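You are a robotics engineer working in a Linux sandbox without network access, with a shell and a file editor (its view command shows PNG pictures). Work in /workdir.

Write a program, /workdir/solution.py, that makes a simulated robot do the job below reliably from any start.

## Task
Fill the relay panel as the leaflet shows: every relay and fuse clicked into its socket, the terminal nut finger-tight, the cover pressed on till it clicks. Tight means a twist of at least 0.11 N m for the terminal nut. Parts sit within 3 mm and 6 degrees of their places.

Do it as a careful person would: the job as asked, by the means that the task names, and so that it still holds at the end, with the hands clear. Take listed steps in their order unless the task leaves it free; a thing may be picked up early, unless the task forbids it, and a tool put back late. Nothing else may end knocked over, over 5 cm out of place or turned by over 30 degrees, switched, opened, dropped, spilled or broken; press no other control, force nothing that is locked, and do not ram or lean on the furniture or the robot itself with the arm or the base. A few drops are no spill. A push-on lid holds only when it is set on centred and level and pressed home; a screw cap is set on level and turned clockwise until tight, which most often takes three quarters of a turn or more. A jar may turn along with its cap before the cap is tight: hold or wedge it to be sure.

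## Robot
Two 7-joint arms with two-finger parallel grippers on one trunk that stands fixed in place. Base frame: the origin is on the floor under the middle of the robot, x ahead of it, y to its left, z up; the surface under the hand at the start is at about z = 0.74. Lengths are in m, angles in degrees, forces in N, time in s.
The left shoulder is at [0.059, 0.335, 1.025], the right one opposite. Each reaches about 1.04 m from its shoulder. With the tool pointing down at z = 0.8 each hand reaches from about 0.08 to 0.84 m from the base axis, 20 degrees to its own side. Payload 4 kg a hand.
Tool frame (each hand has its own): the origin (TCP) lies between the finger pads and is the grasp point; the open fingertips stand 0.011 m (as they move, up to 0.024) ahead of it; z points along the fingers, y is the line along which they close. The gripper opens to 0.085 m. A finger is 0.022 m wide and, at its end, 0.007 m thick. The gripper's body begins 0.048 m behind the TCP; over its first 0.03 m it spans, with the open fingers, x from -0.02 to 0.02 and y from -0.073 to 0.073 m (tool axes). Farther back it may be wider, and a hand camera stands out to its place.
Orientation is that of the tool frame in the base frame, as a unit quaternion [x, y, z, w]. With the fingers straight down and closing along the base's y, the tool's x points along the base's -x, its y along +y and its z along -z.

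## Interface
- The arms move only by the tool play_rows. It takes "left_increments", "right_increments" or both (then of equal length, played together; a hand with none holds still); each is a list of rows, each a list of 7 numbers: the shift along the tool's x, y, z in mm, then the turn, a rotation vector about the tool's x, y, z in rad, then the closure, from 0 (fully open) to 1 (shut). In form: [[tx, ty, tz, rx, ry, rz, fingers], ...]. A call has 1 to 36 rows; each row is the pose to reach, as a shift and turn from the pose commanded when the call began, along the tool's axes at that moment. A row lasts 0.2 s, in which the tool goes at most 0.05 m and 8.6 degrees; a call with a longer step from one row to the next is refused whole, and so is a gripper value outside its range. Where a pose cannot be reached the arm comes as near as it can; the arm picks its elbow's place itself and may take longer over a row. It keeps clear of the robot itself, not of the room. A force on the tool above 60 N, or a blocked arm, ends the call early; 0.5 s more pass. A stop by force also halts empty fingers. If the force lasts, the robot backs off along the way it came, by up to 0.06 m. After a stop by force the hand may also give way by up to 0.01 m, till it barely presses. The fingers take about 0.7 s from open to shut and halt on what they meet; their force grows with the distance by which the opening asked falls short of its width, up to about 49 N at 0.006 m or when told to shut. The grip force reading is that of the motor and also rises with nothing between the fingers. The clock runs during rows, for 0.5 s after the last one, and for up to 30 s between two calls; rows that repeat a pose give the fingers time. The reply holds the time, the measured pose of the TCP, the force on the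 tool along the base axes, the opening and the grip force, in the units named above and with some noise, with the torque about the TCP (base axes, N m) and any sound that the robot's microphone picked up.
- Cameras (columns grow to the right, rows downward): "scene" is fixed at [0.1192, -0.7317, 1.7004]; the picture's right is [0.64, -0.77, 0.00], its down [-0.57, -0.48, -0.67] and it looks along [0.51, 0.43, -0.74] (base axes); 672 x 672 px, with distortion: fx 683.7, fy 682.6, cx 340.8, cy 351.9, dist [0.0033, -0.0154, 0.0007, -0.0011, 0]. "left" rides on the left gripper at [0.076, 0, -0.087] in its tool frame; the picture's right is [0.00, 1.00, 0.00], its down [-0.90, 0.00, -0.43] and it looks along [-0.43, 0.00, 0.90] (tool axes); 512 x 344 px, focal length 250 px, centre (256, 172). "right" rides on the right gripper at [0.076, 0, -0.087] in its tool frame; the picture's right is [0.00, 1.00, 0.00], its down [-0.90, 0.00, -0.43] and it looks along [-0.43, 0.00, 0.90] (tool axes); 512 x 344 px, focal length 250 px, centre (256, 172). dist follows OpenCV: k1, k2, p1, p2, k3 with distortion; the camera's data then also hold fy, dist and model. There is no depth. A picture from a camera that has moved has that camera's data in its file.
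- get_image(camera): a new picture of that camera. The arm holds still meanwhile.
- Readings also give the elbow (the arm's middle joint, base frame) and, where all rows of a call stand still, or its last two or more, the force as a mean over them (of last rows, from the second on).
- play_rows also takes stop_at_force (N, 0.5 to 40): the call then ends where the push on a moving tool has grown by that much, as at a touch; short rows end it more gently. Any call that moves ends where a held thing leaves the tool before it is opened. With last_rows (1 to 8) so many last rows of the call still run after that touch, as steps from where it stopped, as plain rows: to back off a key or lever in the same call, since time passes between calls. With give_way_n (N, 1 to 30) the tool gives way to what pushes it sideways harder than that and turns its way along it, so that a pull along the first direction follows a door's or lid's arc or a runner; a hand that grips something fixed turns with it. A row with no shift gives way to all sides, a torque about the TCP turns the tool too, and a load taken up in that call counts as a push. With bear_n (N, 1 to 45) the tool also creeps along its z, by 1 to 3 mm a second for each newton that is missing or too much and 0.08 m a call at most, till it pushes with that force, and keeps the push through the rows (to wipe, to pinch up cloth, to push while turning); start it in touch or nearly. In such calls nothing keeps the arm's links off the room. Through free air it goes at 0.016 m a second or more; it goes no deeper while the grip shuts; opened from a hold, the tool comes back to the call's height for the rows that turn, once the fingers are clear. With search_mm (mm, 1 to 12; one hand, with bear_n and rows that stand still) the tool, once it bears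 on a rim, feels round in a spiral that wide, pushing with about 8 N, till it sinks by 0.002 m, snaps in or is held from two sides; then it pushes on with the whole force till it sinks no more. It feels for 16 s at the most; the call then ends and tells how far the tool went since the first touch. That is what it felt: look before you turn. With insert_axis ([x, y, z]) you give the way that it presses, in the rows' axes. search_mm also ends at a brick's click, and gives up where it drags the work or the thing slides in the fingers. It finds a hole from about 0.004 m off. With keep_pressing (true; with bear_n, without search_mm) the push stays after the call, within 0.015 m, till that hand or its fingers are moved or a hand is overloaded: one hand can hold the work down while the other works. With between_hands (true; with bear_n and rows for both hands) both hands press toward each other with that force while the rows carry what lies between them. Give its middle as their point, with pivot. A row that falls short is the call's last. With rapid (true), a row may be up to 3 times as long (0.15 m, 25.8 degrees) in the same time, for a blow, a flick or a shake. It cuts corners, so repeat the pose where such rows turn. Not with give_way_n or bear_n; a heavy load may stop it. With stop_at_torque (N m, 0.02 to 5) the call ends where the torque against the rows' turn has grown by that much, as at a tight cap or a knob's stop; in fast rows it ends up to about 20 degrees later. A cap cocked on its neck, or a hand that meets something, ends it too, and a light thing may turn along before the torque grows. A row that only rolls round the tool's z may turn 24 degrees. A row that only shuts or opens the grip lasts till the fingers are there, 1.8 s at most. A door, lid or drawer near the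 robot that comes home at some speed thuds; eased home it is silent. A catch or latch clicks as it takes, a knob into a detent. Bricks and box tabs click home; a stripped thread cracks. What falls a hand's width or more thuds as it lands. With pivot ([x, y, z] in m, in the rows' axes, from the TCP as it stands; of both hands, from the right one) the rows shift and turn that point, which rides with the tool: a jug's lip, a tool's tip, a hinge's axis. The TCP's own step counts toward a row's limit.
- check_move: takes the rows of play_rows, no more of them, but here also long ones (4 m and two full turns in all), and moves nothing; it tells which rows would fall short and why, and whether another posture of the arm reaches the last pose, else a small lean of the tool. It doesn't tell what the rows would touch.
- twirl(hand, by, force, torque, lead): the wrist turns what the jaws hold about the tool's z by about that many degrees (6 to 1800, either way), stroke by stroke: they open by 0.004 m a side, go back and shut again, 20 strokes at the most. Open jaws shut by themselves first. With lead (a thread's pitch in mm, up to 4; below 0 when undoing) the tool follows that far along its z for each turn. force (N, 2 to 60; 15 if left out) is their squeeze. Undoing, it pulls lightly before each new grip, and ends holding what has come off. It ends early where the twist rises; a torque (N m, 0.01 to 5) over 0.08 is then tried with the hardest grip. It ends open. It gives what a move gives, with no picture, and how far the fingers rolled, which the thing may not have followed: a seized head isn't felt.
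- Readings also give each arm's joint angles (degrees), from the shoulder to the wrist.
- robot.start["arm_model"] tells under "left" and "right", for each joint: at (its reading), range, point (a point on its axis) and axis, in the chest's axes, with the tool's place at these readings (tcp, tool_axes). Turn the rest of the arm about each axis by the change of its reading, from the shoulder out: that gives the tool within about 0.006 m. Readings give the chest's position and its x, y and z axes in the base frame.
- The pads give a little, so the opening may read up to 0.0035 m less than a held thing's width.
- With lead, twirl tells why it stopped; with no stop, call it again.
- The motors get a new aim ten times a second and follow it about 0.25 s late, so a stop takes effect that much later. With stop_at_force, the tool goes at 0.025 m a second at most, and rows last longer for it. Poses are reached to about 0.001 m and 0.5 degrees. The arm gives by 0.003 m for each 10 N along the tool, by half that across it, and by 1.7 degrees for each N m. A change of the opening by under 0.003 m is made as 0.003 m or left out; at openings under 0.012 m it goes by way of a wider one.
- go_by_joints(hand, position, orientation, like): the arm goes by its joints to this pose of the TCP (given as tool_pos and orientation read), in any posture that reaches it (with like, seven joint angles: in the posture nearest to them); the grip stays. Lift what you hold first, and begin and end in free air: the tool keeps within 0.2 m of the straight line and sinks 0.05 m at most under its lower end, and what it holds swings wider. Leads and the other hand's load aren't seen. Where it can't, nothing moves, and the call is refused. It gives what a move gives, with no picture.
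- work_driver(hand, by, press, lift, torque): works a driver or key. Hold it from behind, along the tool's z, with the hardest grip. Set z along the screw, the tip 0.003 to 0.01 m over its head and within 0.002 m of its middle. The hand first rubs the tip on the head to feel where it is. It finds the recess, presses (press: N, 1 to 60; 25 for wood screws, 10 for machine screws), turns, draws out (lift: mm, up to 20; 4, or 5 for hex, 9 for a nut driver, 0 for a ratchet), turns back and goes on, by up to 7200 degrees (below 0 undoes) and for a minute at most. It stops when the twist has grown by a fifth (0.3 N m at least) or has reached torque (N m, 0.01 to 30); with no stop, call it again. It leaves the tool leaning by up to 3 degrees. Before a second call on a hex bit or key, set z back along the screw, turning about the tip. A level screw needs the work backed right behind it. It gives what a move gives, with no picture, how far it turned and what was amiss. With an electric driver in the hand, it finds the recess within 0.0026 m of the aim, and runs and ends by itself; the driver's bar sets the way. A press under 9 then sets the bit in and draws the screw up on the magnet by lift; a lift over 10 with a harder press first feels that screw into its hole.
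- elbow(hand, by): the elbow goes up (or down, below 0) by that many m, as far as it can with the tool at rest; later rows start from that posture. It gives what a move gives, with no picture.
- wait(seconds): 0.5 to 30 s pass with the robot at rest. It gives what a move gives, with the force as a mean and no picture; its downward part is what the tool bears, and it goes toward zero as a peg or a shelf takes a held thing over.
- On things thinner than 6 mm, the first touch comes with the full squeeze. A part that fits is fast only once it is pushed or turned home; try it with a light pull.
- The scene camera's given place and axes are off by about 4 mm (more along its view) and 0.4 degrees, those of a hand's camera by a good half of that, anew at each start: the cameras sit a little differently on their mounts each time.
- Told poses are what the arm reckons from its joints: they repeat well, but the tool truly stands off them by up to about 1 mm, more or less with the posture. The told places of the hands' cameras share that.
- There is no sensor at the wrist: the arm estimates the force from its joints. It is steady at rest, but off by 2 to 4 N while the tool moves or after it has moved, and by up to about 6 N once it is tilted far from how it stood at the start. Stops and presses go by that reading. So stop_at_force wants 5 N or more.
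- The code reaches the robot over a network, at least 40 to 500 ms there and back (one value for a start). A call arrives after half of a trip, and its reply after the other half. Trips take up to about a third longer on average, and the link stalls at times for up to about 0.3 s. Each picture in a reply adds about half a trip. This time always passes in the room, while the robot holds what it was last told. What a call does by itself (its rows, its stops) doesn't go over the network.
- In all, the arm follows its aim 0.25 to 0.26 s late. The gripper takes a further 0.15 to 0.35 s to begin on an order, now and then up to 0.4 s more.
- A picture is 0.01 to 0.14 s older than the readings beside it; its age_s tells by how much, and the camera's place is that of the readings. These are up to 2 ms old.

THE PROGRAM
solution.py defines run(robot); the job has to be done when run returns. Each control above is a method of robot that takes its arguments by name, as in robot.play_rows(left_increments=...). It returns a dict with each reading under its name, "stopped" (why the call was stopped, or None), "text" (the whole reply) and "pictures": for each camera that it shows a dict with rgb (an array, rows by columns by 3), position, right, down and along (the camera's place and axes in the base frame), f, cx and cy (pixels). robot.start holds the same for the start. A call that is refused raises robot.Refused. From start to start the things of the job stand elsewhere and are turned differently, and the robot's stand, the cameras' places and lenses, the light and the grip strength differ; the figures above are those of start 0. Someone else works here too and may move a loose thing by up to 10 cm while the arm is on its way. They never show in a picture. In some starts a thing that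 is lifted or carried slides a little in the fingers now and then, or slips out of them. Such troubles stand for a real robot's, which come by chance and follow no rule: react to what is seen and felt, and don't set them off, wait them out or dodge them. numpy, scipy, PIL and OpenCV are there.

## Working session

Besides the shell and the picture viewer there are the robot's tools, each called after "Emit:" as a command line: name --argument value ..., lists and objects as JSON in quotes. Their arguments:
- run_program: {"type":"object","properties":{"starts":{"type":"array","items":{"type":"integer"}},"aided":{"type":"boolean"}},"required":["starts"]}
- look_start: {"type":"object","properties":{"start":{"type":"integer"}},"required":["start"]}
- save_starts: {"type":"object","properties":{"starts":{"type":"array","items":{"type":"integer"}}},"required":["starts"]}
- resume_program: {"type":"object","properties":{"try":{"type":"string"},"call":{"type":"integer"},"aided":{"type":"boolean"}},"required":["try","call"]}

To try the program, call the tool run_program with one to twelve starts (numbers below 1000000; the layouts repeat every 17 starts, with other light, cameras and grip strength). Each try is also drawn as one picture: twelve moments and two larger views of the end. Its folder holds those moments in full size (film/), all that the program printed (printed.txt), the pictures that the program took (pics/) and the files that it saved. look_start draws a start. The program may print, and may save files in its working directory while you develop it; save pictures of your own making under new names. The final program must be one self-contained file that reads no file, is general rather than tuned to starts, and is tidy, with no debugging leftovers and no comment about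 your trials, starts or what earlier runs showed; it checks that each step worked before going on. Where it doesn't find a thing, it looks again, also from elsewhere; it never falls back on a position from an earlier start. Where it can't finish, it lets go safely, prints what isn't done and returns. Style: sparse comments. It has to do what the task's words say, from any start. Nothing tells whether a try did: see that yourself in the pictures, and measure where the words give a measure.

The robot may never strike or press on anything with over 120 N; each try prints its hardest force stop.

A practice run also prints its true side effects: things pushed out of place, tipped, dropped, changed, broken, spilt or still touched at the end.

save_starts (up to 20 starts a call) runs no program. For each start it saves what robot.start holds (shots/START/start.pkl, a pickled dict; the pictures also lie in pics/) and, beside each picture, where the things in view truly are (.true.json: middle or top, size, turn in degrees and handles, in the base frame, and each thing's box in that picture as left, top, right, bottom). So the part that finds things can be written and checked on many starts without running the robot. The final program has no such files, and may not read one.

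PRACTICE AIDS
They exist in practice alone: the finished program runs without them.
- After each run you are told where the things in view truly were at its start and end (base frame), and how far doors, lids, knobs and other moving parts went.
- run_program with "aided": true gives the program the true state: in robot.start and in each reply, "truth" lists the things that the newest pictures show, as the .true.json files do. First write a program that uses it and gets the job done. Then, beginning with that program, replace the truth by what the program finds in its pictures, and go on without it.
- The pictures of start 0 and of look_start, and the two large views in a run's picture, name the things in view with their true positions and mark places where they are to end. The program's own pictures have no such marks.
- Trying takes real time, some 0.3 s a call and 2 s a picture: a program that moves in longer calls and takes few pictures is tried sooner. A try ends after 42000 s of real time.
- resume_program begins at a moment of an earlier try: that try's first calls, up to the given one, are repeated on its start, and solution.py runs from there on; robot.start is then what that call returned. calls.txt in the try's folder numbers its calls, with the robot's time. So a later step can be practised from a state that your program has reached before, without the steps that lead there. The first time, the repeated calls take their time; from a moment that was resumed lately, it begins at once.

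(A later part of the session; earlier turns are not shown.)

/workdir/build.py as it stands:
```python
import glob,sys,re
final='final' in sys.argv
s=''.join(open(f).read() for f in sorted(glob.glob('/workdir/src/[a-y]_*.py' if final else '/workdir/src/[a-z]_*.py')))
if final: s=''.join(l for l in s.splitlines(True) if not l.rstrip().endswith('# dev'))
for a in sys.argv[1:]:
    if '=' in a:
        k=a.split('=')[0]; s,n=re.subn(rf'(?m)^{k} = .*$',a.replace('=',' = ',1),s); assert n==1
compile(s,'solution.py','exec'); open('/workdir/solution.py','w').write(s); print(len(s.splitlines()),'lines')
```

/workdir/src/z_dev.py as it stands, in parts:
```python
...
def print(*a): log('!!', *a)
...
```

Emit:
run_program --starts '[409,410,411,412,413,414,415,416,417,418,419,423]'

```text
start 409: the program ran to its end; ended at 2100 s after 884 calls; force stops 0; side effects: none; picture: runs/038_start409/film.png
truly, at the start (base frame, m): grey panel relay middle [0.759, 0.407, 0.754], turned -154.0 degrees; black panel relay middle [0.676, 0.57, 0.754], turned -76.0 degrees; purple panel relay middle [0.747, 0.531, 0.754], turned 173.0 degrees; black panel relay middle [0.431, 0.478, 0.754], turned 156.0 degrees; grey panel relay middle [0.721, 0.064, 0.756], turned -97.0 degrees; green thirty amp fuse middle [0.423, 0.066, 0.744], turned 111.0 degrees; blue sixty amp fuse middle [0.578, 0.217, 0.749], turned -48.0 degrees; yellow twenty amp fuse middle [0.503, 0.301, 0.744], turned -66.0 degrees; red fifty amp fuse middle [0.415, 0.197, 0.744], turned -134.0 degrees; orange forty amp fuse middle [0.662, 0.504, 0.744], turned 116.0 degrees; red fifty amp fuse middle [0.383, 0.379, 0.744], turned 72.0 degrees; yellow twenty amp fuse middle [0.73, 0.204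, 0.744], turned 104.0 degrees; orange forty amp fuse middle [0.396, 0.137, 0.744], turned 131.0 degrees; green thirty amp fuse middle [0.573, 0.268, 0.765], turned -31.0 degrees; blue sixty amp fuse middle [0.729, 0.15, 0.744], turned 39.0 degrees; terminal nut middle [0.462, -0.128, 0.749], turned -159.0 degrees
truly, at the end (base frame, m): grey panel relay middle [0.666, -0.037, 0.79], turned 90.0 degrees; black panel relay middle [0.667, 0.009, 0.791], turned 90.0 degrees; blue sixty amp fuse middle [0.612, -0.038, 0.788], turned 90.0 degrees; orange forty amp fuse middle [0.573, -0.037, 0.788], turned 90.0 degrees; red fifty amp fuse middle [0.573, 0.008, 0.788], turned -90.0 degrees; yellow twenty amp fuse middle [0.573, 0.055, 0.788], turned -90.0 degrees; orange forty amp fuse middle [0.612, 0.055, 0.788], turned -90.0 degrees; green thirty amp fuse middle [0.612, 0.008, 0.788], turned -90.0 degrees; blue sixty amp fuse middle [0.573, 0.101, 0.788], turned 90.0 degrees; terminal nut middle [0.592, -0.072, 0.794], turned -135.0 degrees; relay panel cover middle [0.62, 0.04, 0.801], turned 90.0 degrees; fuse and relay holder middle [0.61, 0.35, 0.75], turned -90.0 degrees
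Setback: the right arm finds no clear way.
Setback: the fingers did not get the cover (opening 0 mm).
Setback: the cover is not where it was seen.
All parts are in, the nut is tight and the cover is on.

start 410: the program ran to its end; ended at 1899 s after 852 calls; force stops 0; side effects: none; picture: runs/038_start410/film.png
truly, at the start (base frame, m): grey panel relay middle [0.375, 0.297, 0.754], turned -74.0 degrees; black panel relay middle [0.507, 0.121, 0.757], turned 178.0 degrees; purple panel relay middle [0.807, 0.237, 0.754], turned -14.0 degrees; black panel relay middle [0.389, 0.037, 0.754], turned 143.0 degrees; grey panel relay middle [0.476, 0.027, 0.754], turned -117.0 degrees; green thirty amp fuse middle [0.705, 0.242, 0.751], turned 38.0 degrees; blue sixty amp fuse middle [0.766, 0.175, 0.744], turned 119.0 degrees; yellow twenty amp fuse middle [0.438, 0.279, 0.744], turned -41.0 degrees; red fifty amp fuse middle [0.403, -0.123, 0.744], turned 36.0 degrees; orange forty amp fuse middle [0.472, -0.11, 0.744], turned 53.0 degrees; red fifty amp fuse middle [0.421, 0.373, 0.744], turned 97.0 degrees; yellow twenty amp fuse middle [0.605, 0.354, 0.744], turned 4.0 degrees; orange forty amp fuse middle [0.759, 0.084, 0.744], turned -120.0 degrees; green thirty amp fuse middle [0.37, 0.142, 0.744], turned 56.0 degrees; blue sixty amp fuse middle [0.763, -0.06, 0.744], turned 53.0 degrees; terminal nut middle [0.451, -0.423, 0.749], turned 17.0 degrees
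truly, at the end (base frame, m): grey panel relay middle [0.666, -0.188, 0.791], turned 90.0 degrees; black panel relay middle [0.666, -0.141, 0.79], turned 90.0 degrees; purple panel relay middle [0.666, -0.095, 0.79], turned 90.0 degrees; black panel relay middle [0.666, -0.05, 0.791], turned 90.0 degrees; grey panel relay middle [0.666, -0.004, 0.791], turned 90.0 degrees; green thirty amp fuse middle [0.573, -0.004, 0.788], turned -90.0 degrees; blue sixty amp fuse middle [0.612, -0.188, 0.788], turned 90.0 degrees; yellow twenty amp fuse middle [0.612, -0.049, 0.788], turned 90.0 degrees; red fifty amp fuse middle [0.612, -0.004, 0.788], turned 90.0 degrees; orange forty amp fuse middle [0.612, -0.095, 0.788], turned -90.0 degrees; red fifty amp fuse middle [0.573, -0.142, 0.788], turned 90.0 degrees; yellow twenty amp fuse middle [0.573, -0.096, 0.788], turned 90.0 degrees; orange forty amp fuse middle [0.573, -0.188, 0.788], turned 90.0 degrees; green thirty amp fuse middle [0.612, -0.142, 0.788], turned 90.0 degrees; blue sixty amp fuse middle [0.573, -0.05, 0.788], turned 90.0 degrees; terminal nut middle [0.592, -0.222, 0.794], turned 45.0 degrees
Setback: the green fuse has slid in the fingers.
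All parts are in, the nut is tight and the cover is on.

start 411: the program ran to its end; ended at 2001 s after 934 calls; force stops 0; side effects: none; picture: runs/038_start411/film.png
truly, at the start (base frame, m): grey panel relay middle [0.623, 0.182, 0.762], turned 178.0 degrees; black panel relay middle [0.623, 0.008, 0.758], turned -102.0 degrees; purple panel relay middle [0.747, -0.127, 0.754], turned -79.0 degrees; black panel relay middle [0.571, 0.006, 0.758], turned 84.0 degrees; grey panel relay middle [0.442, -0.05, 0.754], turned -119.0 degrees; green thirty amp fuse middle [0.513, 0.038, 0.749], turned -136.0 degrees; blue sixty amp fuse middle [0.772, 0.34, 0.744], turned -44.0 degrees; yellow twenty amp fuse middle [0.7, 0.055, 0.749], turned -113.0 degrees; red fifty amp fuse middle [0.55, 0.217, 0.763], turned 1.0 degrees; orange forty amp fuse middle [0.511, -0.091, 0.744], turned -79.0 degrees; red fifty amp fuse middle [0.38, 0.025, 0.744], turned 127.0 degrees; yellow twenty amp fuse middle [0.6, 0.382, 0.744], turned 87.0 degrees; orange forty amp fuse middle [0.414, 0.184, 0.744], turned -178.0 degrees; green thirty amp fuse middle [0.46, 0.089, 0.744], turned 71.0 degrees; blue sixty amp fuse middle [0.494, 0.188, 0.744], turned -132.0 degrees; terminal nut middle [0.468, -0.243, 0.749], turned 80.0 degrees
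truly, at the end (base frame, m): grey panel relay middle [0.666, -0.238, 0.79], turned 90.0 degrees; black panel relay middle [0.666, -0.192, 0.79], turned -90.0 degrees; purple panel relay middle [0.666, -0.146, 0.79], turned 90.0 degrees; black panel relay middle [0.666, -0.1, 0.79], turned -90.0 degrees; grey panel relay middle [0.666, -0.054, 0.79], turned 90.0 degrees; green thirty amp fuse middle [0.573, -0.054, 0.788], turned 90.0 degrees; blue sixty amp fuse middle [0.573, -0.1, 0.788], turned 90.0 degrees; yellow twenty amp fuse middle [0.573, -0.146, 0.788], turned 90.0 degrees; red fifty amp fuse middle [0.573, -0.192, 0.788], turned 90.0 degrees; orange forty amp fuse middle [0.612, -0.146, 0.788], turned 90.0 degrees; red fifty amp fuse middle [0.612, -0.054, 0.788], turned 90.0 degrees; yellow twenty amp fuse middle [0.612, -0.1, 0.788], turned 90.0 degrees; orange forty amp fuse middle [0.573, -0.238, 0.788], turned 90.0 degrees; green thirty amp fuse middle [0.612, -0.192, 0.788], turned 90.0 degrees; blue sixty amp fuse middle [0.612, -0.238, 0.788], turned 90.0 degrees; terminal nut middle [0.592, -0.272, 0.794], turned 91.0 degrees
All parts are in, the nut is tight and the cover is on.

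start 412: the program ran to its end; ended at 2534 s after 1152 calls; force stops 0; side effects: none; picture: runs/038_start412/film.png
truly, at the start (base frame, m): grey panel relay middle [0.737, -0.126, 0.754], turned -22.0 degrees; black panel relay middle [0.661, 0.242, 0.754], turned -162.0 degrees; purple panel relay middle [0.722, 0.152, 0.759], turned -26.0 degrees; black panel relay middle [0.678, 0.298, 0.754], turned -169.0 degrees; grey panel relay middle [0.444, 0.098, 0.754], turned 136.0 degrees; green thirty amp fuse middle [0.839, 0.119, 0.744], turned -74.0 degrees; blue sixty amp fuse middle [0.732, 0.009, 0.744], turned 117.0 degrees; yellow twenty amp fuse middle [0.731, -0.065, 0.744], turned 119.0 degrees; red fifty amp fuse middle [0.506, -0.152, 0.744], turned 99.0 degrees; orange forty amp fuse middle [0.343, -0.08, 0.744], turned -98.0 degrees; red fifty amp fuse middle [0.727, -0.218, 0.744], turned 177.0 degrees; yellow twenty amp fuse middle [0.397, 0.262, 0.744], turned 46.0 degrees; orange forty amp fuse middle [0.499, -0.058, 0.744], turned 41.0 degrees; green thirty amp fuse middle [0.473, 0.018, 0.744], turned 134.0 degrees; blue sixty amp fuse middle [0.875, 0.057, 0.744], turned -40.0 degrees; terminal nut middle [0.462, -0.164, 0.749], turned 46.0 degrees
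truly, at the end (base frame, m): grey panel relay middle [0.667, -0.287, 0.791], turned 90.0 degrees; black panel relay middle [0.666, -0.149, 0.791], turned 90.0 degrees; purple panel relay middle [0.666, -0.195, 0.791], turned 90.0 degrees; black panel relay middle [0.667, -0.242, 0.791], turned 90.0 degrees; grey panel relay middle [0.666, -0.103, 0.791], turned 90.0 degrees; green thirty amp fuse middle [0.573, -0.104, 0.788], turned 90.0 degrees; blue sixty amp fuse middle [0.612, -0.287, 0.788], turned 90.0 degrees; yellow twenty amp fuse middle [0.573, -0.196, 0.788], turned 90.0 degrees; red fifty amp fuse middle [0.612, -0.104, 0.788], turned 90.0 degrees; orange forty amp fuse middle [0.573, -0.287, 0.788], turned 90.0 degrees; red fifty amp fuse middle [0.573, -0.242, 0.788], turned -90.0 degrees; yellow twenty amp fuse middle [0.612, -0.15, 0.788], turned 90.0 degrees; orange forty amp fuse middle [0.612, -0.195, 0.788], turned 90.0 degrees; green thirty amp fuse middle [0.612, -0.241, 0.788], turned 90.0 degrees; blue sixty amp fuse middle [0.573, -0.149, 0.788], turned 90.0 degrees; terminal nut middle [0.592, -0.322, 0.794], turned 45.0 degrees
Setback: the right arm finds no clear way.
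Setback: the right arm finds no clear way.
Setback: the right arm finds no clear way.
Setback: the fingers did not get the red fuse (opening 22 mm).
Setback: the fingers did not get the red fuse (opening 22 mm).
Setback: the fingers did not get the red fuse (opening 23 mm).
Setback: the fingers did not get the red fuse (opening 22 mm).
Setback: the fingers did not get the red fuse (opening 23 mm).
Setback: the fingers met something on their way to the red fuse.
Setback: the fingers did not get the red fuse (opening 0 mm).
All parts are in, the nut is tight and the cover is on.

start 413: the program ran to its end; ended at 2043 s after 930 calls; force stops 0; side effects: none; picture: runs/038_start413/film.png
truly, at the start (base frame, m): grey panel relay middle [0.501, 0.177, 0.754], turned -164.0 degrees; black panel relay middle [0.506, 0.304, 0.754], turned 77.0 degrees; purple panel relay middle [0.371, 0.042, 0.754], turned 77.0 degrees; black panel relay middle [0.745, 0.132, 0.754], turned -88.0 degrees; grey panel relay middle [0.388, 0.327, 0.754], turned 145.0 degrees; green thirty amp fuse middle [0.451, 0.393, 0.744], turned 126.0 degrees; blue sixty amp fuse middle [0.417, 0.158, 0.744], turned 5.0 degrees; yellow twenty amp fuse middle [0.765, 0.19, 0.744], turned -84.0 degrees; red fifty amp fuse middle [0.35, 0.179, 0.744], turned -178.0 degrees; orange forty amp fuse middle [0.469, 0.069, 0.744], turned -173.0 degrees; red fifty amp fuse middle [0.588, 0.459, 0.744], turned 111.0 degrees; yellow twenty amp fuse middle [0.485, 0.469, 0.744], turned 69.0 degrees; orange forty amp fuse middle [0.752, 0.375, 0.744], turned 98.0 degrees; green thirty amp fuse middle [0.47, 0.13, 0.744], turned 91.0 degrees; blue sixty amp fuse middle [0.598,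 0.17, 0.747], turned -5.0 degrees; terminal nut middle [0.456, -0.092, 0.749], turned -131.0 degrees
truly, at the end (base frame, m): grey panel relay middle [0.666, 0.096, 0.79], turned -90.0 degrees; black panel relay middle [0.666, -0.042, 0.79], turned 90.0 degrees; purple panel relay middle [0.666, 0.004, 0.79], turned 90.0 degrees; black panel relay middle [0.666, 0.05, 0.79], turned 90.0 degrees; grey panel relay middle [0.666, -0.087, 0.79], turned 90.0 degrees; green thirty amp fuse middle [0.612, -0.041, 0.788], turned 90.0 degrees; blue sixty amp fuse middle [0.573, 0.051, 0.788], turned -90.0 degrees; yellow twenty amp fuse middle [0.612, 0.051, 0.788], turned 90.0 degrees; red fifty amp fuse middle [0.612, 0.097, 0.788], turned 90.0 degrees; orange forty amp fuse middle [0.612, 0.005, 0.788], turned 90.0 degrees; red fifty amp fuse middle [0.573, -0.041, 0.788], turned 90.0 degrees; yellow twenty amp fuse middle [0.573, 0.005, 0.788], turned -90.0 degrees; orange forty amp fuse middle [0.573, -0.088, 0.788], turned 90.0 degrees; green thirty amp fuse middle [0.573, 0.097, 0.788], turned -90.0 degrees; blue sixty amp fuse middle [0.612, -0.088, 0.788], turned 90.0 degrees; terminal nut middle [0.592, -0.122, 0.794], turned -179.0 degrees
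Setback: the blue fuse has slid in the fingers.
Setback: the fingers did not get the blue fuse (opening 0 mm).
Setback: the yellow fuse has slid in the fingers.
Setback: the orange fuse slipped out of the left hand.
All parts are in, the nut is tight and the cover is on.

start 414: the program ran to its end; ended at 2191 s after 938 calls; force stops 1, the hardest at 60 N; side effects: none; picture: runs/038_start414/film.png
truly, at the start (base frame, m): grey panel relay middle [0.677, 0.334, 0.758], turned 89.0 degrees; black panel relay middle [0.626, 0.343, 0.754], turned -160.0 degrees; purple panel relay middle [0.473, 0.013, 0.754], turned 78.0 degrees; black panel relay middle [0.396, 0.167, 0.754], turned 122.0 degrees; grey panel relay middle [0.574, 0.062, 0.754], turned 85.0 degrees; green thirty amp fuse middle [0.826, 0.276, 0.744], turned -96.0 degrees; blue sixty amp fuse middle [0.705, 0.201, 0.749], turned -146.0 degrees; yellow twenty amp fuse middle [0.472, 0.185, 0.744], turned 49.0 degrees; red fifty amp fuse middle [0.761, 0.019, 0.744], turned -117.0 degrees; orange forty amp fuse middle [0.59, 0.356, 0.744], turned -113.0 degrees; red fifty amp fuse middle [0.753, -0.136, 0.744], turned 16.0 degrees; yellow twenty amp fuse middle [0.661, 0.409, 0.744], turned -28.0 degrees; orange forty amp fuse middle [0.645, 0.057, 0.744], turned -109.0 degrees; green thirty amp fuse middle [0.448, 0.238, 0.744], turned -87.0 degrees; blue sixty amp fuse middle [0.371, 0.026, 0.744], turned 67.0 degrees; terminal nut middle [0.512, -0.214, 0.749], turned 33.0 degrees
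truly, at the end (base frame, m): grey panel relay middle [0.666, -0.003, 0.79], turned -90.0 degrees; black panel relay middle [0.666, -0.141, 0.79], turned 91.0 degrees; purple panel relay middle [0.666, -0.095, 0.79], turned -90.0 degrees; black panel relay middle [0.666, -0.049, 0.79], turned 90.0 degrees; grey panel relay middle [0.666, -0.188, 0.79], turned 90.0 degrees; green thirty amp fuse middle [0.573, -0.003, 0.788], turned 90.0 degrees; blue sixty amp fuse middle [0.573, -0.049, 0.788], turned -90.0 degrees; yellow twenty amp fuse middle [0.573, -0.095, 0.788], turned 90.0 degrees; red fifty amp fuse middle [0.573, -0.141, 0.788], turned 90.0 degrees; orange forty amp fuse middle [0.612, -0.095, 0.788], turned 90.0 degrees; red fifty amp fuse middle [0.612, -0.004, 0.788], turned 90.0 degrees; yellow twenty amp fuse middle [0.612, -0.049, 0.788], turned 90.0 degrees; orange forty amp fuse middle [0.573, -0.188, 0.788], turned 90.0 degrees; green thirty amp fuse middle [0.612, -0.141, 0.788], turned 90.0 degrees; blue sixty amp fuse middle [0.612, -0.187, 0.788], turned 90.0 degrees; terminal nut middle [0.592, -0.222, 0.794], turned -44.0 degrees
Setback: a pose is out of the right arm's reach.
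Setback: the fingers did not get the blue fuse (opening 0 mm).
Setback: the fingers did not get the orange fuse (opening 23 mm).
All parts are in, the nut is tight and the cover is on.

start 415: the program ran to its end; ended at 1935 s after 863 calls; force stops 0; side effects: none; picture: runs/038_start415/film.png
truly, at the start (base frame, m): grey panel relay middle [0.671, 0.371, 0.754], turned 59.0 degrees; black panel relay middle [0.524, 0.376, 0.754], turned -28.0 degrees; purple panel relay middle [0.732, 0.098, 0.754], turned 111.0 degrees; black panel relay middle [0.508, 0.152, 0.758], turned 164.0 degrees; grey panel relay middle [0.764, 0.313, 0.754], turned -74.0 degrees; green thirty amp fuse middle [0.866, 0.173, 0.744], turned 48.0 degrees; blue sixty amp fuse middle [0.361, 0.112, 0.744], turned -122.0 degrees; yellow twenty amp fuse middle [0.701, 0.174, 0.75], turned 104.0 degrees; red fifty amp fuse middle [0.505, -0.089, 0.744], turned -71.0 degrees; orange forty amp fuse middle [0.696, 0.232, 0.751], turned -94.0 degrees; red fifty amp fuse middle [0.76, -0.043, 0.744], turned -115.0 degrees; yellow twenty amp fuse middle [0.466, 0.291, 0.744], turned -154.0 degrees; orange forty amp fuse middle [0.428, -0.015, 0.744], turned -86.0 degrees; green thirty amp fuse middle [0.759, 0.201, 0.744], turned 66.0 degrees; blue sixty amp fuse middle [0.476, -0.008, 0.744], turned 132.0 degrees; terminal nut middle [0.744, -0.26, 0.749], turned 151.0 degrees
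truly, at the end (base frame, m): grey panel relay middle [0.666, -0.004, 0.79], turned 90.0 degrees; black panel relay middle [0.666, -0.05, 0.79], turned 90.0 degrees; purple panel relay middle [0.666, -0.095, 0.79], turned 90.0 degrees; black panel relay middle [0.666, -0.141, 0.79], turned -90.0 degrees; grey panel relay middle [0.667, -0.188, 0.791], turned 90.0 degrees; green thirty amp fuse middle [0.573, -0.004, 0.788], turned -90.0 degrees; blue sixty amp fuse middle [0.612, -0.187, 0.788], turned 90.0 degrees; yellow twenty amp fuse middle [0.573, -0.095, 0.788], turned 90.0 degrees; red fifty amp fuse middle [0.612, -0.004, 0.788], turned 90.0 degrees; orange forty amp fuse middle [0.573, -0.188, 0.788], turned 90.0 degrees; red fifty amp fuse middle [0.573, -0.142, 0.788], turned 90.0 degrees; yellow twenty amp fuse middle [0.612, -0.049, 0.788], turned 90.0 degrees; orange forty amp fuse middle [0.612, -0.095, 0.788], turned -90.0 degrees; green thirty amp fuse middle [0.612, -0.142, 0.788], turned 90.0 degrees; blue sixty amp fuse middle [0.573, -0.05, 0.788], turned 90.0 degrees; terminal nut middle [0.592, -0.222, 0.794], turned -179.0 degrees
Setback: the right arm finds no clear way.
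Setback: the orange fuse has slid in the fingers.
All parts are in, the nut is tight and the cover is on.

start 416: the program ran to its end; ended at 2301 s after 875 calls; force stops 0; side effects: none; picture: runs/038_start416/film.png
truly, at the start (base frame, m): grey panel relay middle [0.57, 0.153, 0.757], turned 98.0 degrees; black panel relay middle [0.782, 0.465, 0.754], turned 162.0 degrees; purple panel relay middle [0.725, 0.031, 0.758], turned -6.0 degrees; black panel relay middle [0.751, 0.132, 0.754], turned -50.0 degrees; grey panel relay middle [0.622, 0.283, 0.762], turned -80.0 degrees; green thirty amp fuse middle [0.486, 0.324, 0.744], turned 125.0 degrees; blue sixty amp fuse middle [0.776, 0.269, 0.744], turned -70.0 degrees; yellow twenty amp fuse middle [0.57, 0.33, 0.757], turned 78.0 degrees; red fifty amp fuse middle [0.48, 0.021, 0.744], turned 152.0 degrees; orange forty amp fuse middle [0.487, 0.096, 0.744], turned -60.0 degrees; red fifty amp fuse middle [0.398, 0.367, 0.744], turned -165.0 degrees; yellow twenty amp fuse middle [0.478, 0.423, 0.744], turned -110.0 degrees; orange forty amp fuse middle [0.409, 0.121, 0.744], turned 164.0 degrees; green thirty amp fuse middle [0.353, 0.2, 0.744], turned 141.0 degrees; blue sixty amp fuse middle [0.618, 0.179, 0.752], turned -136.0 degrees; terminal nut middle [0.48, -0.035, 0.749], turned 95.0 degrees
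truly, at the end (base frame, m): grey panel relay middle [0.666, 0.096, 0.791], turned 90.0 degrees; black panel relay middle [0.666, -0.042, 0.79], turned 90.0 degrees; purple panel relay middle [0.666, 0.005, 0.79], turned 90.0 degrees; black panel relay middle [0.666, 0.051, 0.79], turned 90.0 degrees; grey panel relay middle [0.666, -0.088, 0.79], turned 90.0 degrees; green thirty amp fuse middle [0.612, -0.041, 0.788], turned 90.0 degrees; blue sixty amp fuse middle [0.612, -0.087, 0.788], turned 90.0 degrees; yellow twenty amp fuse middle [0.573, 0.004, 0.788], turned 90.0 degrees; red fifty amp fuse middle [0.612, 0.095, 0.788], turned 90.0 degrees; orange forty amp fuse middle [0.573, -0.088, 0.788], turned 90.0 degrees; red fifty amp fuse middle [0.573, -0.042, 0.788], turned 90.0 degrees; yellow twenty amp fuse middle [0.612, 0.05, 0.788], turned 90.0 degrees; orange forty amp fuse middle [0.612, 0.004, 0.788], turned 90.0 degrees; green thirty amp fuse middle [0.573, 0.096, 0.788], turned 90.0 degrees; blue sixty amp fuse middle [0.573, 0.05, 0.788], turned -90.0 degrees; terminal nut middle [0.592, -0.122, 0.794], turned 91.0 degrees
Setback: the fingers did not get the green fuse (opening 0 mm).
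All parts are in, the nut is tight and the cover is on.

start 417: the program ran to its end; ended at 2333 s after 1024 calls; force stops 1, the hardest at 60 N; side effects: none; picture: runs/038_start417/film.png
truly, at the start (base frame, m): grey panel relay middle [0.403, 0.063, 0.754], turned 164.0 degrees; black panel relay middle [0.417, 0.248, 0.754], turned -170.0 degrees; purple panel relay middle [0.489, -0.106, 0.754], turned 172.0 degrees; black panel relay middle [0.44, 0.12, 0.754], turned 25.0 degrees; grey panel relay middle [0.514, 0.36, 0.754], turned 147.0 degrees; green thirty amp fuse middle [0.487, 0.162, 0.744], turned 83.0 degrees; blue sixty amp fuse middle [0.522, 0.009, 0.748], turned -97.0 degrees; yellow twenty amp fuse middle [0.404, 0.369, 0.744], turned 87.0 degrees; red fifty amp fuse middle [0.406, -0.132, 0.744], turned 136.0 degrees; orange forty amp fuse middle [0.455, 0.043, 0.744], turned 115.0 degrees; red fifty amp fuse middle [0.684, 0.232, 0.752], turned -166.0 degrees; yellow twenty amp fuse middle [0.623, 0.293, 0.757], turned -81.0 degrees; orange forty amp fuse middle [0.697, 0.141, 0.744], turned 36.0 degrees; green thirty amp fuse middle [0.743, 0.409, 0.748], turned -129.0 degrees; blue sixty amp fuse middle [0.579, 0.194, 0.749], turned 165.0 degrees; terminal nut middle [0.735, -0.214, 0.749], turned 137.0 degrees
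truly, at the end (base frame, m): grey panel relay middle [0.666, 0.046, 0.79], turned 90.0 degrees; black panel relay middle [0.666, -0.092, 0.79], turned 90.0 degrees; purple panel relay middle [0.666, -0.046, 0.79], turned 90.0 degrees; black panel relay middle [0.666, 0.0, 0.79], turned 90.0 degrees; grey panel relay middle [0.666, -0.138, 0.79], turned 90.0 degrees; green thirty amp fuse middle [0.612, -0.092, 0.788], turned 90.0 degrees; blue sixty amp fuse middle [0.612, -0.138, 0.788], turned 90.0 degrees; yellow twenty amp fuse middle [0.612, 0.0, 0.788], turned 90.0 degrees; red fifty amp fuse middle [0.612, 0.045, 0.788], turned 90.0 degrees; orange forty amp fuse middle [0.612, -0.046, 0.788], turned 90.0 degrees; red fifty amp fuse middle [0.573, -0.092, 0.788], turned 90.0 degrees; yellow twenty amp fuse middle [0.573, -0.046, 0.788], turned -90.0 degrees; orange forty amp fuse middle [0.573, -0.138, 0.788], turned 90.0 degrees; green thirty amp fuse middle [0.573, 0.046, 0.788], turned 90.0 degrees; blue sixty amp fuse middle [0.573, 0.0, 0.788], turned -90.0 degrees; relay panel cover middle [0.62, -0.06, 0.801], turned -90.0 degrees
Setback: the grey relay has slid in the fingers.
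Setback: the blue fuse has slid in the fingers.
All parts are in, the nut is tight and the cover is on.

start 418: the program ran to its end; ended at 2750 s after 1104 calls; force stops 0; side effects: none; picture: runs/038_start418/film.png
truly, at the start (base frame, m): grey panel relay middle [0.553, 0.062, 0.754], turned -174.0 degrees; black panel relay middle [0.343, 0.043, 0.754], turned 10.0 degrees; purple panel relay middle [0.423, -0.039, 0.754], turned -148.0 degrees; black panel relay middle [0.765, -0.021, 0.754], turned 146.0 degrees; grey panel relay middle [0.443, 0.141, 0.754], turned -97.0 degrees; green thirty amp fuse middle [0.707, 0.247, 0.747], turned -90.0 degrees; blue sixty amp fuse middle [0.405, -0.166, 0.744], turned -47.0 degrees; yellow twenty amp fuse middle [0.783, 0.263, 0.744], turned 61.0 degrees; red fifty amp fuse middle [0.665, 0.054, 0.748], turned -38.0 degrees; orange forty amp fuse middle [0.519, -0.134, 0.748], turned -79.0 degrees; red fifty amp fuse middle [0.774, 0.165, 0.744], turned -78.0 degrees; yellow twenty amp fuse middle [0.598, 0.368, 0.744], turned 104.0 degrees; orange forty amp fuse middle [0.512, 0.162, 0.749], turned -142.0 degrees; green thirty amp fuse middle [0.483, -0.046, 0.744], turned 101.0 degrees; blue sixty amp fuse middle [0.387, 0.241, 0.744], turned 25.0 degrees; terminal nut middle [0.497, -0.307, 0.749], turned -52.0 degrees
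truly, at the end (base frame, m): grey panel relay middle [0.666, -0.188, 0.79], turned -90.0 degrees; black panel relay middle [0.666, -0.05, 0.79], turned 90.0 degrees; purple panel relay middle [0.666, -0.096, 0.79], turned 90.0 degrees; black panel relay middle [0.666, -0.141, 0.791], turned -90.0 degrees; grey panel relay middle [0.666, -0.004, 0.79], turned 90.0 degrees; green thirty amp fuse middle [0.573, -0.004, 0.788], turned 90.0 degrees; blue sixty amp fuse middle [0.573, -0.05, 0.788], turned 90.0 degrees; yellow twenty amp fuse middle [0.612, -0.05, 0.788], turned 90.0 degrees; red fifty amp fuse middle [0.612, -0.003, 0.788], turned 90.0 degrees; orange forty amp fuse middle [0.612, -0.096, 0.788], turned 90.0 degrees; red fifty amp fuse middle [0.573, -0.142, 0.788], turned 90.0 degrees; yellow twenty amp fuse middle [0.573, -0.095, 0.788], turned 90.0 degrees; orange forty amp fuse middle [0.573, -0.188, 0.788], turned 90.0 degrees; green thirty amp fuse middle [0.612, -0.142, 0.788], turned -90.0 degrees; blue sixty amp fuse middle [0.612, -0.188, 0.788], turned 90.0 degrees; terminal nut middle [0.592, -0.222, 0.794], turned -134.0 degrees
Setback: the fingers did not get the black relay (opening 0 mm).
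Setback: the black relay slipped out of the left hand.
Setback: the black relay has slid in the fingers.
Setback: the black relay does not stand right on its place.
Setback: the black relay has slid in the fingers.
Setback: the grey relay slipped out of the left hand.
Setback: the red fuse slipped out of the left hand.
Setback: the yellow fuse slipped out of the left hand.
Setback: the green fuse slipped out of the left hand.
Setback: the green fuse slipped out of the left hand.
Setback: the nut slipped out of the right hand.
All parts are in, the nut is tight and the cover is on.

start 419: the program ran to its end; ended at 1925 s after 871 calls; force stops 0; side effects: none; picture: runs/038_start419/film.png
truly, at the start (base frame, m): grey panel relay middle [0.724, 0.059, 0.757], turned -23.0 degrees; black panel relay middle [0.678, 0.44, 0.754], turned 108.0 degrees; purple panel relay middle [0.856, 0.181, 0.754], turned 90.0 degrees; black panel relay middle [0.549, 0.162, 0.757], turned 111.0 degrees; grey panel relay middle [0.367, 0.169, 0.754], turned 88.0 degrees; green thirty amp fuse middle [0.537, 0.532, 0.744], turned -49.0 degrees; blue sixty amp fuse middle [0.449, -0.024, 0.744], turned 71.0 degrees; yellow twenty amp fuse middle [0.468, 0.235, 0.744], turned -94.0 degrees; red fifty amp fuse middle [0.488, -0.088, 0.744], turned 117.0 degrees; orange forty amp fuse middle [0.446, 0.444, 0.744], turned 144.0 degrees; red fifty amp fuse middle [0.711, 0.462, 0.744], turned -120.0 degrees; yellow twenty amp fuse middle [0.771, 0.359, 0.744], turned -143.0 degrees; orange forty amp fuse middle [0.426, 0.127, 0.744], turned 114.0 degrees; green thirty amp fuse middle [0.548, 0.474, 0.744], turned 85.0 degrees; blue sixty amp fuse middle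 [0.472, 0.048, 0.744], turned 1.0 degrees; terminal nut middle [0.484, 0.108, 0.749], turned -52.0 degrees
truly, at the end (base frame, m): grey panel relay middle [0.666, 0.096, 0.79], turned 90.0 degrees; black panel relay middle [0.666, 0.05, 0.79], turned 90.0 degrees; purple panel relay middle [0.666, 0.005, 0.79], turned 90.0 degrees; black panel relay middle [0.666, -0.042, 0.79], turned -90.0 degrees; grey panel relay middle [0.666, -0.088, 0.79], turned 90.0 degrees; green thirty amp fuse middle [0.612, -0.042, 0.788], turned 90.0 degrees; blue sixty amp fuse middle [0.573, 0.05, 0.788], turned 90.0 degrees; yellow twenty amp fuse middle [0.573, 0.004, 0.788], turned 90.0 degrees; red fifty amp fuse middle [0.612, 0.096, 0.788], turned 90.0 degrees; orange forty amp fuse middle [0.573, -0.088, 0.788], turned 90.0 degrees; red fifty amp fuse middle [0.573, -0.042, 0.788], turned -90.0 degrees; yellow twenty amp fuse middle [0.612, 0.05, 0.788], turned -90.0 degrees; orange forty amp fuse middle [0.612, 0.004, 0.788], turned 90.0 degrees; green thirty amp fuse middle [0.573, 0.096, 0.788], turned 90.0 degrees; blue sixty amp fuse middle [0.612, -0.088, 0.788], turned 90.0 degrees; terminal nut middle [0.592, -0.122, 0.794], turned 180.0 degrees
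Setback: the cover has slid in the fingers.
All parts are in, the nut is tight and the cover is on.

start 423: the program ran to its end; ended at 3265 s after 1506 calls; force stops 0; side effects: none; picture: runs/038_start423/film.png
truly, at the start (base frame, m): grey panel relay middle [0.477, 0.394, 0.754], turned -23.0 degrees; black panel relay middle [0.695, 0.481, 0.754], turned -161.0 degrees; purple panel relay middle [0.498, 0.048, 0.754], turned 32.0 degrees; black panel relay middle [0.761, 0.248, 0.758], turned -18.0 degrees; grey panel relay middle [0.493, 0.3, 0.754], turned 174.0 degrees; green thirty amp fuse middle [0.556, 0.267, 0.747], turned 39.0 degrees; blue sixty amp fuse middle [0.437, 0.155, 0.744], turned 111.0 degrees; yellow twenty amp fuse middle [0.818, 0.413, 0.744], turned 57.0 degrees; red fifty amp fuse middle [0.672, 0.359, 0.752], turned -8.0 degrees; orange forty amp fuse middle [0.586, 0.36, 0.765], turned -112.0 degrees; red fifty amp fuse middle [0.562, -0.109, 0.744], turned -102.0 degrees; yellow twenty amp fuse middle [0.697, 0.156, 0.748], turned -67.0 degrees; orange forty amp fuse middle [0.748, 0.147, 0.752], turned 7.0 degrees; green thirty amp fuse middle [0.761, 0.171, 0.744], turned -21.0 degrees; blue sixty amp fuse middle [0.571, 0.176, 0.75], turned -43.0 degrees; terminal nut middle [0.718, -0.286, 0.749], turned -158.0 degrees
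truly, at the end (base frame, m): grey panel relay middle [0.716, -0.087, 0.79], turned 90.0 degrees; black panel relay middle [0.716, 0.051, 0.79], turned 90.0 degrees; purple panel relay middle [0.716, 0.004, 0.791], turned 90.0 degrees; black panel relay middle [0.716, -0.041, 0.791], turned 90.0 degrees; grey panel relay middle [0.716, 0.097, 0.79], turned -90.0 degrees; green thirty amp fuse middle [0.662, -0.042, 0.788], turned 90.0 degrees; blue sixty amp fuse middle [0.623, 0.051, 0.788], turned 90.0 degrees; yellow twenty amp fuse middle [0.662, 0.05, 0.788], turned 90.0 degrees; red fifty amp fuse middle [0.623, -0.042, 0.788], turned 90.0 degrees; orange forty amp fuse middle [0.662, 0.004, 0.788], turned 90.0 degrees; red fifty amp fuse middle [0.662, 0.097, 0.788], turned 90.0 degrees; yellow twenty amp fuse middle [0.623, 0.004, 0.788], turned 90.0 degrees; orange forty amp fuse middle [0.623, -0.087, 0.788], turned -90.0 degrees; green thirty amp fuse middle [0.623, 0.097, 0.788], turned 90.0 degrees; blue sixty amp fuse middle [0.662, -0.087, 0.788], turned 90.0 degrees; terminal nut middle [0.642, -0.122, 0.794], turned -138.0 degrees
Setback: the green fuse is not where it was seen.
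Setback: the green fuse is not where it was seen.
Setback: the green fuse is not where it was seen.
Setback: no green fuse is to be seen.
Setback: the fingers did not get the yellow fuse (opening 23 mm).
All parts are in, the nut is tight and the cover is on.
```

```bash
cd /workdir && cmp solution.py final_v4.py && cmp solution.py runs/038_start409/solution.py && python - <<'E'
import glob, cv2, numpy as np
ims=[]
for d in sorted(glob.glob('runs/038_start*')):
    f=sorted(glob.glob(d+'/film/*'))
    im=cv2.imread(f[-1]); c=cv2.resize(im[60:340,150:470],None,fx=1.25,fy=1.25,interpolation=cv2.INTER_CUBIC)
    cv2.putText(c,d[-3:],(5,22),0,.8,(0,255,255),2); ims.append(c)
print(f)
cv2.imwrite('v/end038.png',np.vstack([np.hstack(ims[i:i+4]) for i in (0,4,8)]))
P=sorted(glob.glob('runs/038_start409/pics/*.png'),key=lambda f:int(f.split('/')[-1].split('_')[0]))
sel=P[-45::4][:12]; print([p.split('/')[-1] for p in sel])
I=[cv2.resize(cv2.imread(p),(400,269)) for p in sel]
cv2.imwrite('v/p409.png',np.vstack([np.hstack(I[i:i+4]) for i in (0,4,8)]))
E
cat runs/038_start*/printed.txt | grep -c "slipped out"; grep -l "slipped out" runs/038_start*/printed.txt; cat runs/038_start*/printed.txt | grep -c "has slid"; cat runs/038_start*/printed.txt | grep -c "did not get the"; grep -h "force\|stopped" runs/038_start414/calls.txt | head -3
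```

```text
['runs/038_start423/film/00_0s.png', 'runs/038_start423/film/01_58s.png', 'runs/038_start423/film/02_171s.png', 'runs/038_start423/film/03_296s.png', 'runs/038_start423/film/04_459s.png', 'runs/038_start423/film/05_709s.png', 'runs/038_start423/film/06_1108s.png', 'runs/038_start423/film/07_1370s.png', 'runs/038_start423/film/08_1692s.png', 'runs/038_start423/film/09_2086s.png', 'runs/038_start423/film/10_2712s.png', 'runs/038_start423/film/11_3265s.png']
['615_right.png', '642_left.png', '655_right.png', '677_left.png', '701_left.png', '713_right.png', '733_left.png', '755_left.png', '772_right.png', '908_right.png', '922_right.png', '938_right.png']
8
runs/038_start413/printed.txt
runs/038_start418/printed.txt
9
13
```

View /workdir/v/end038.png

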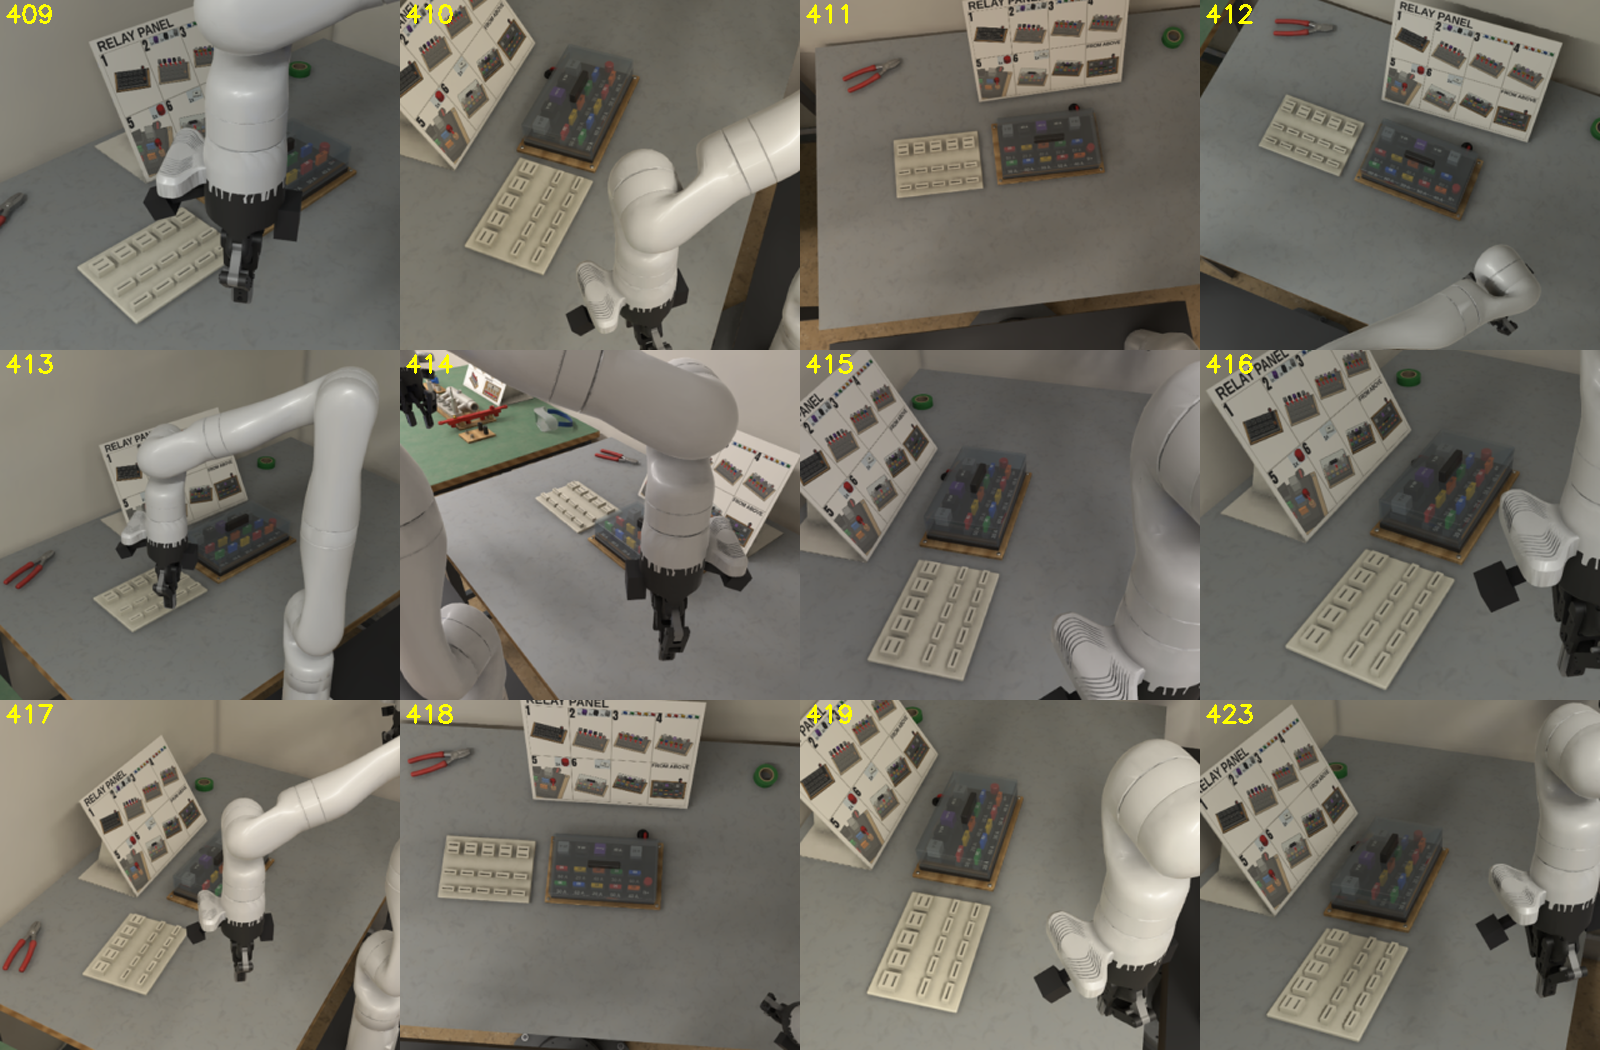

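View /workdir/runs/038_start409/film.png

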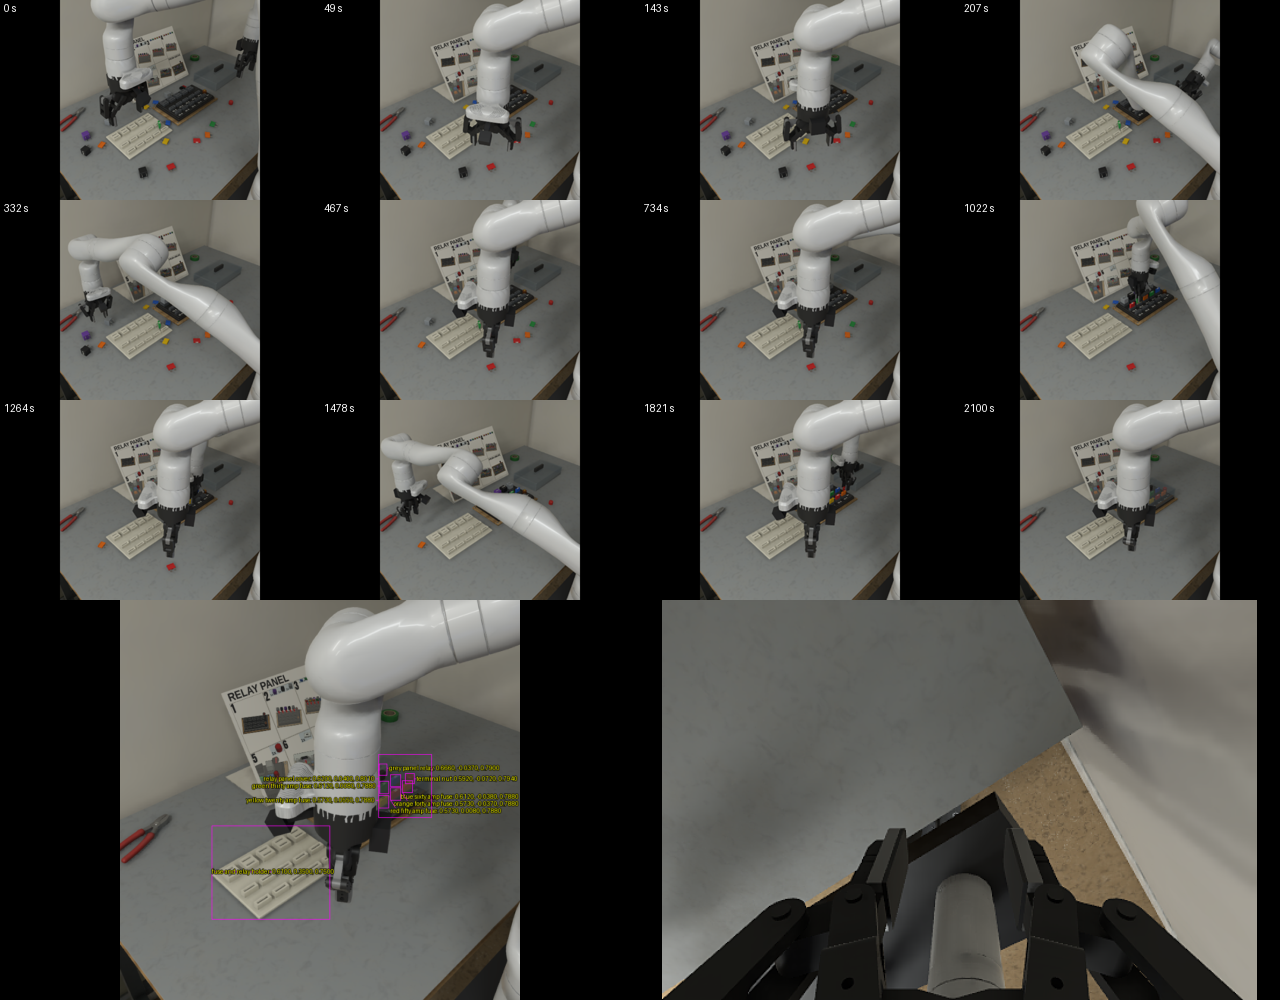

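```bash
cd /workdir && python - <<'E'
import glob, cv2, numpy as np
rows=[]
for s in (409,414,417):
    P=sorted(glob.glob(f'runs/038_start{s}/pics/*.png'),key=lambda f:int(f.split('/')[-1].split('_')[0]))
    nums=[int(p.split('/')[-1].split('_')[0]) for p in P]
    k=max(range(len(P)-30,len(P)-1),key=lambda i:nums[i+1]-nums[i])
    sel=[P[k],P[-2],P[-1]]; print(sel)
    I=[cv2.imread(p) for p in sel]
    for im,p in zip(I,sel): cv2.putText(im,f'{s} '+p.split('/')[-1],(5,20),0,.6,(0,255,255),2)
    rows.append(np.hstack(I))
cv2.imwrite('v/chk.png',np.vstack(rows))
E
```

```text
['runs/038_start409/pics/783_right.png', 'runs/038_start409/pics/928_right.png', 'runs/038_start409/pics/938_right.png']
['runs/038_start414/pics/856_right.png', 'runs/038_start414/pics/983_right.png', 'runs/038_start414/pics/993_right.png']
['runs/038_start417/pics/941_right.png', 'runs/038_start417/pics/1073_right.png', 'runs/038_start417/pics/1083_right.png']
```

View /workdir/v/chk.png

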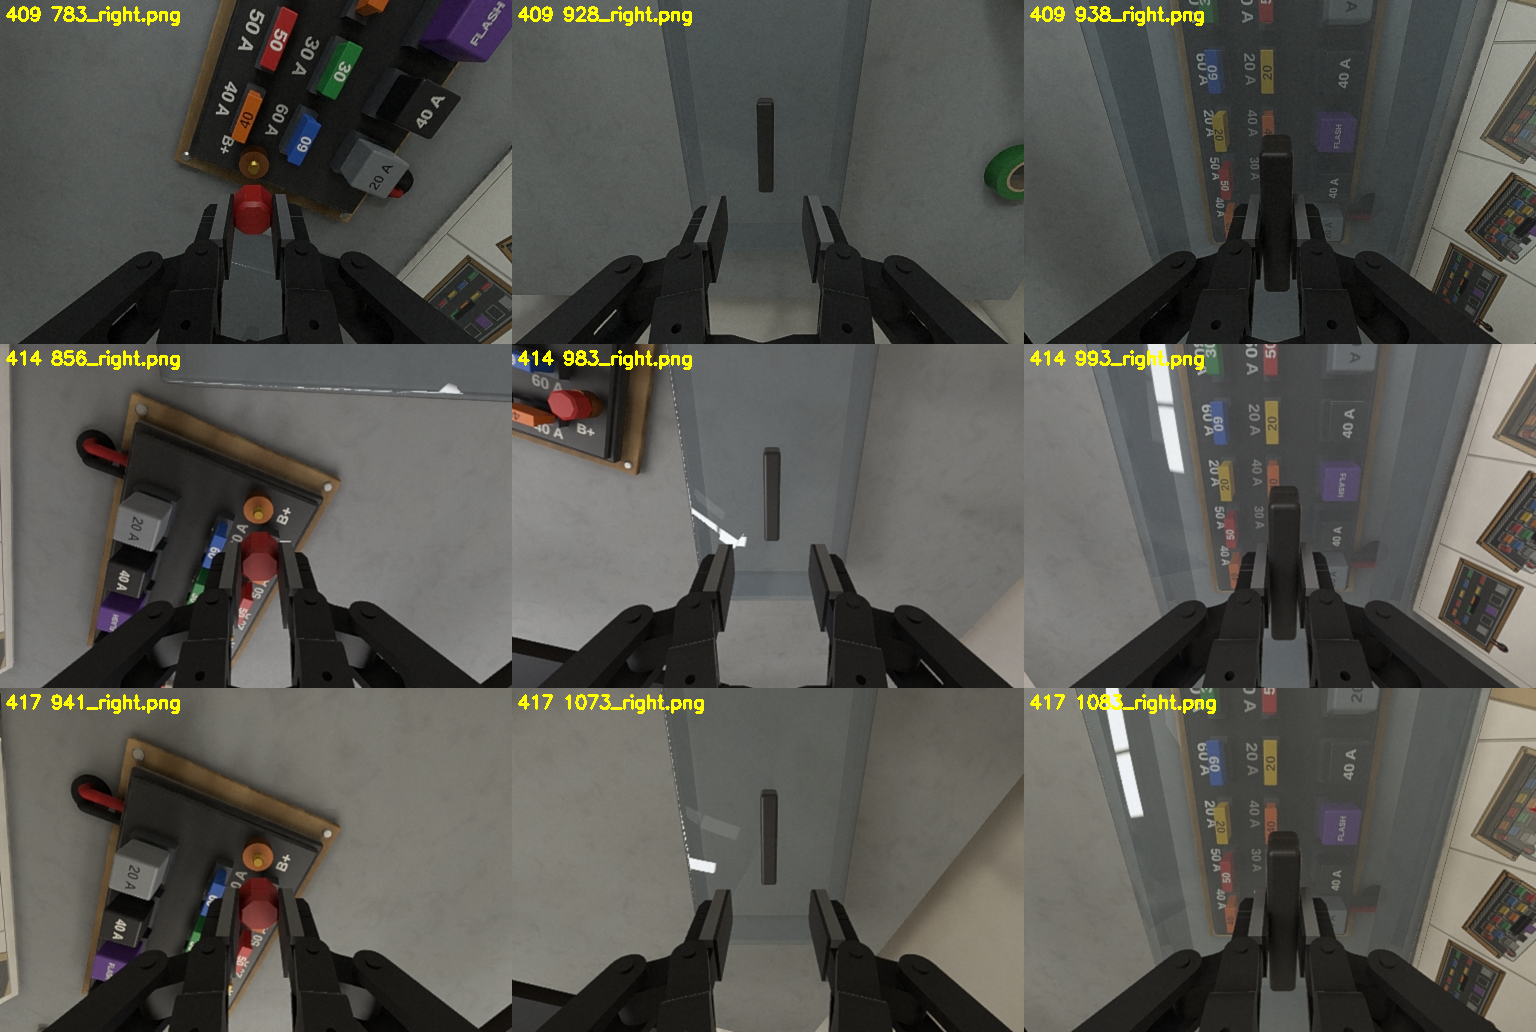

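```bash
cd /workdir && python - <<'E'
import glob, cv2, numpy as np
P=sorted(glob.glob('runs/038_start417/pics/*.png'),key=lambda f:int(f.split('/')[-1].split('_')[0]))
I=[cv2.imread(p) for p in P[-4:-2]]
F=sorted(glob.glob('runs/038_start417/film/*'))
I+= [cv2.resize(cv2.imread(f)[140:250,270:434],(512,344),interpolation=cv2.INTER_CUBIC) for f in F[-2:]]
cv2.imwrite('v/chk.png',np.vstack([np.hstack(I[:2]),np.hstack(I[2:])]))
E
python build.py LIMIT=6
```

```text
2414 lines
```

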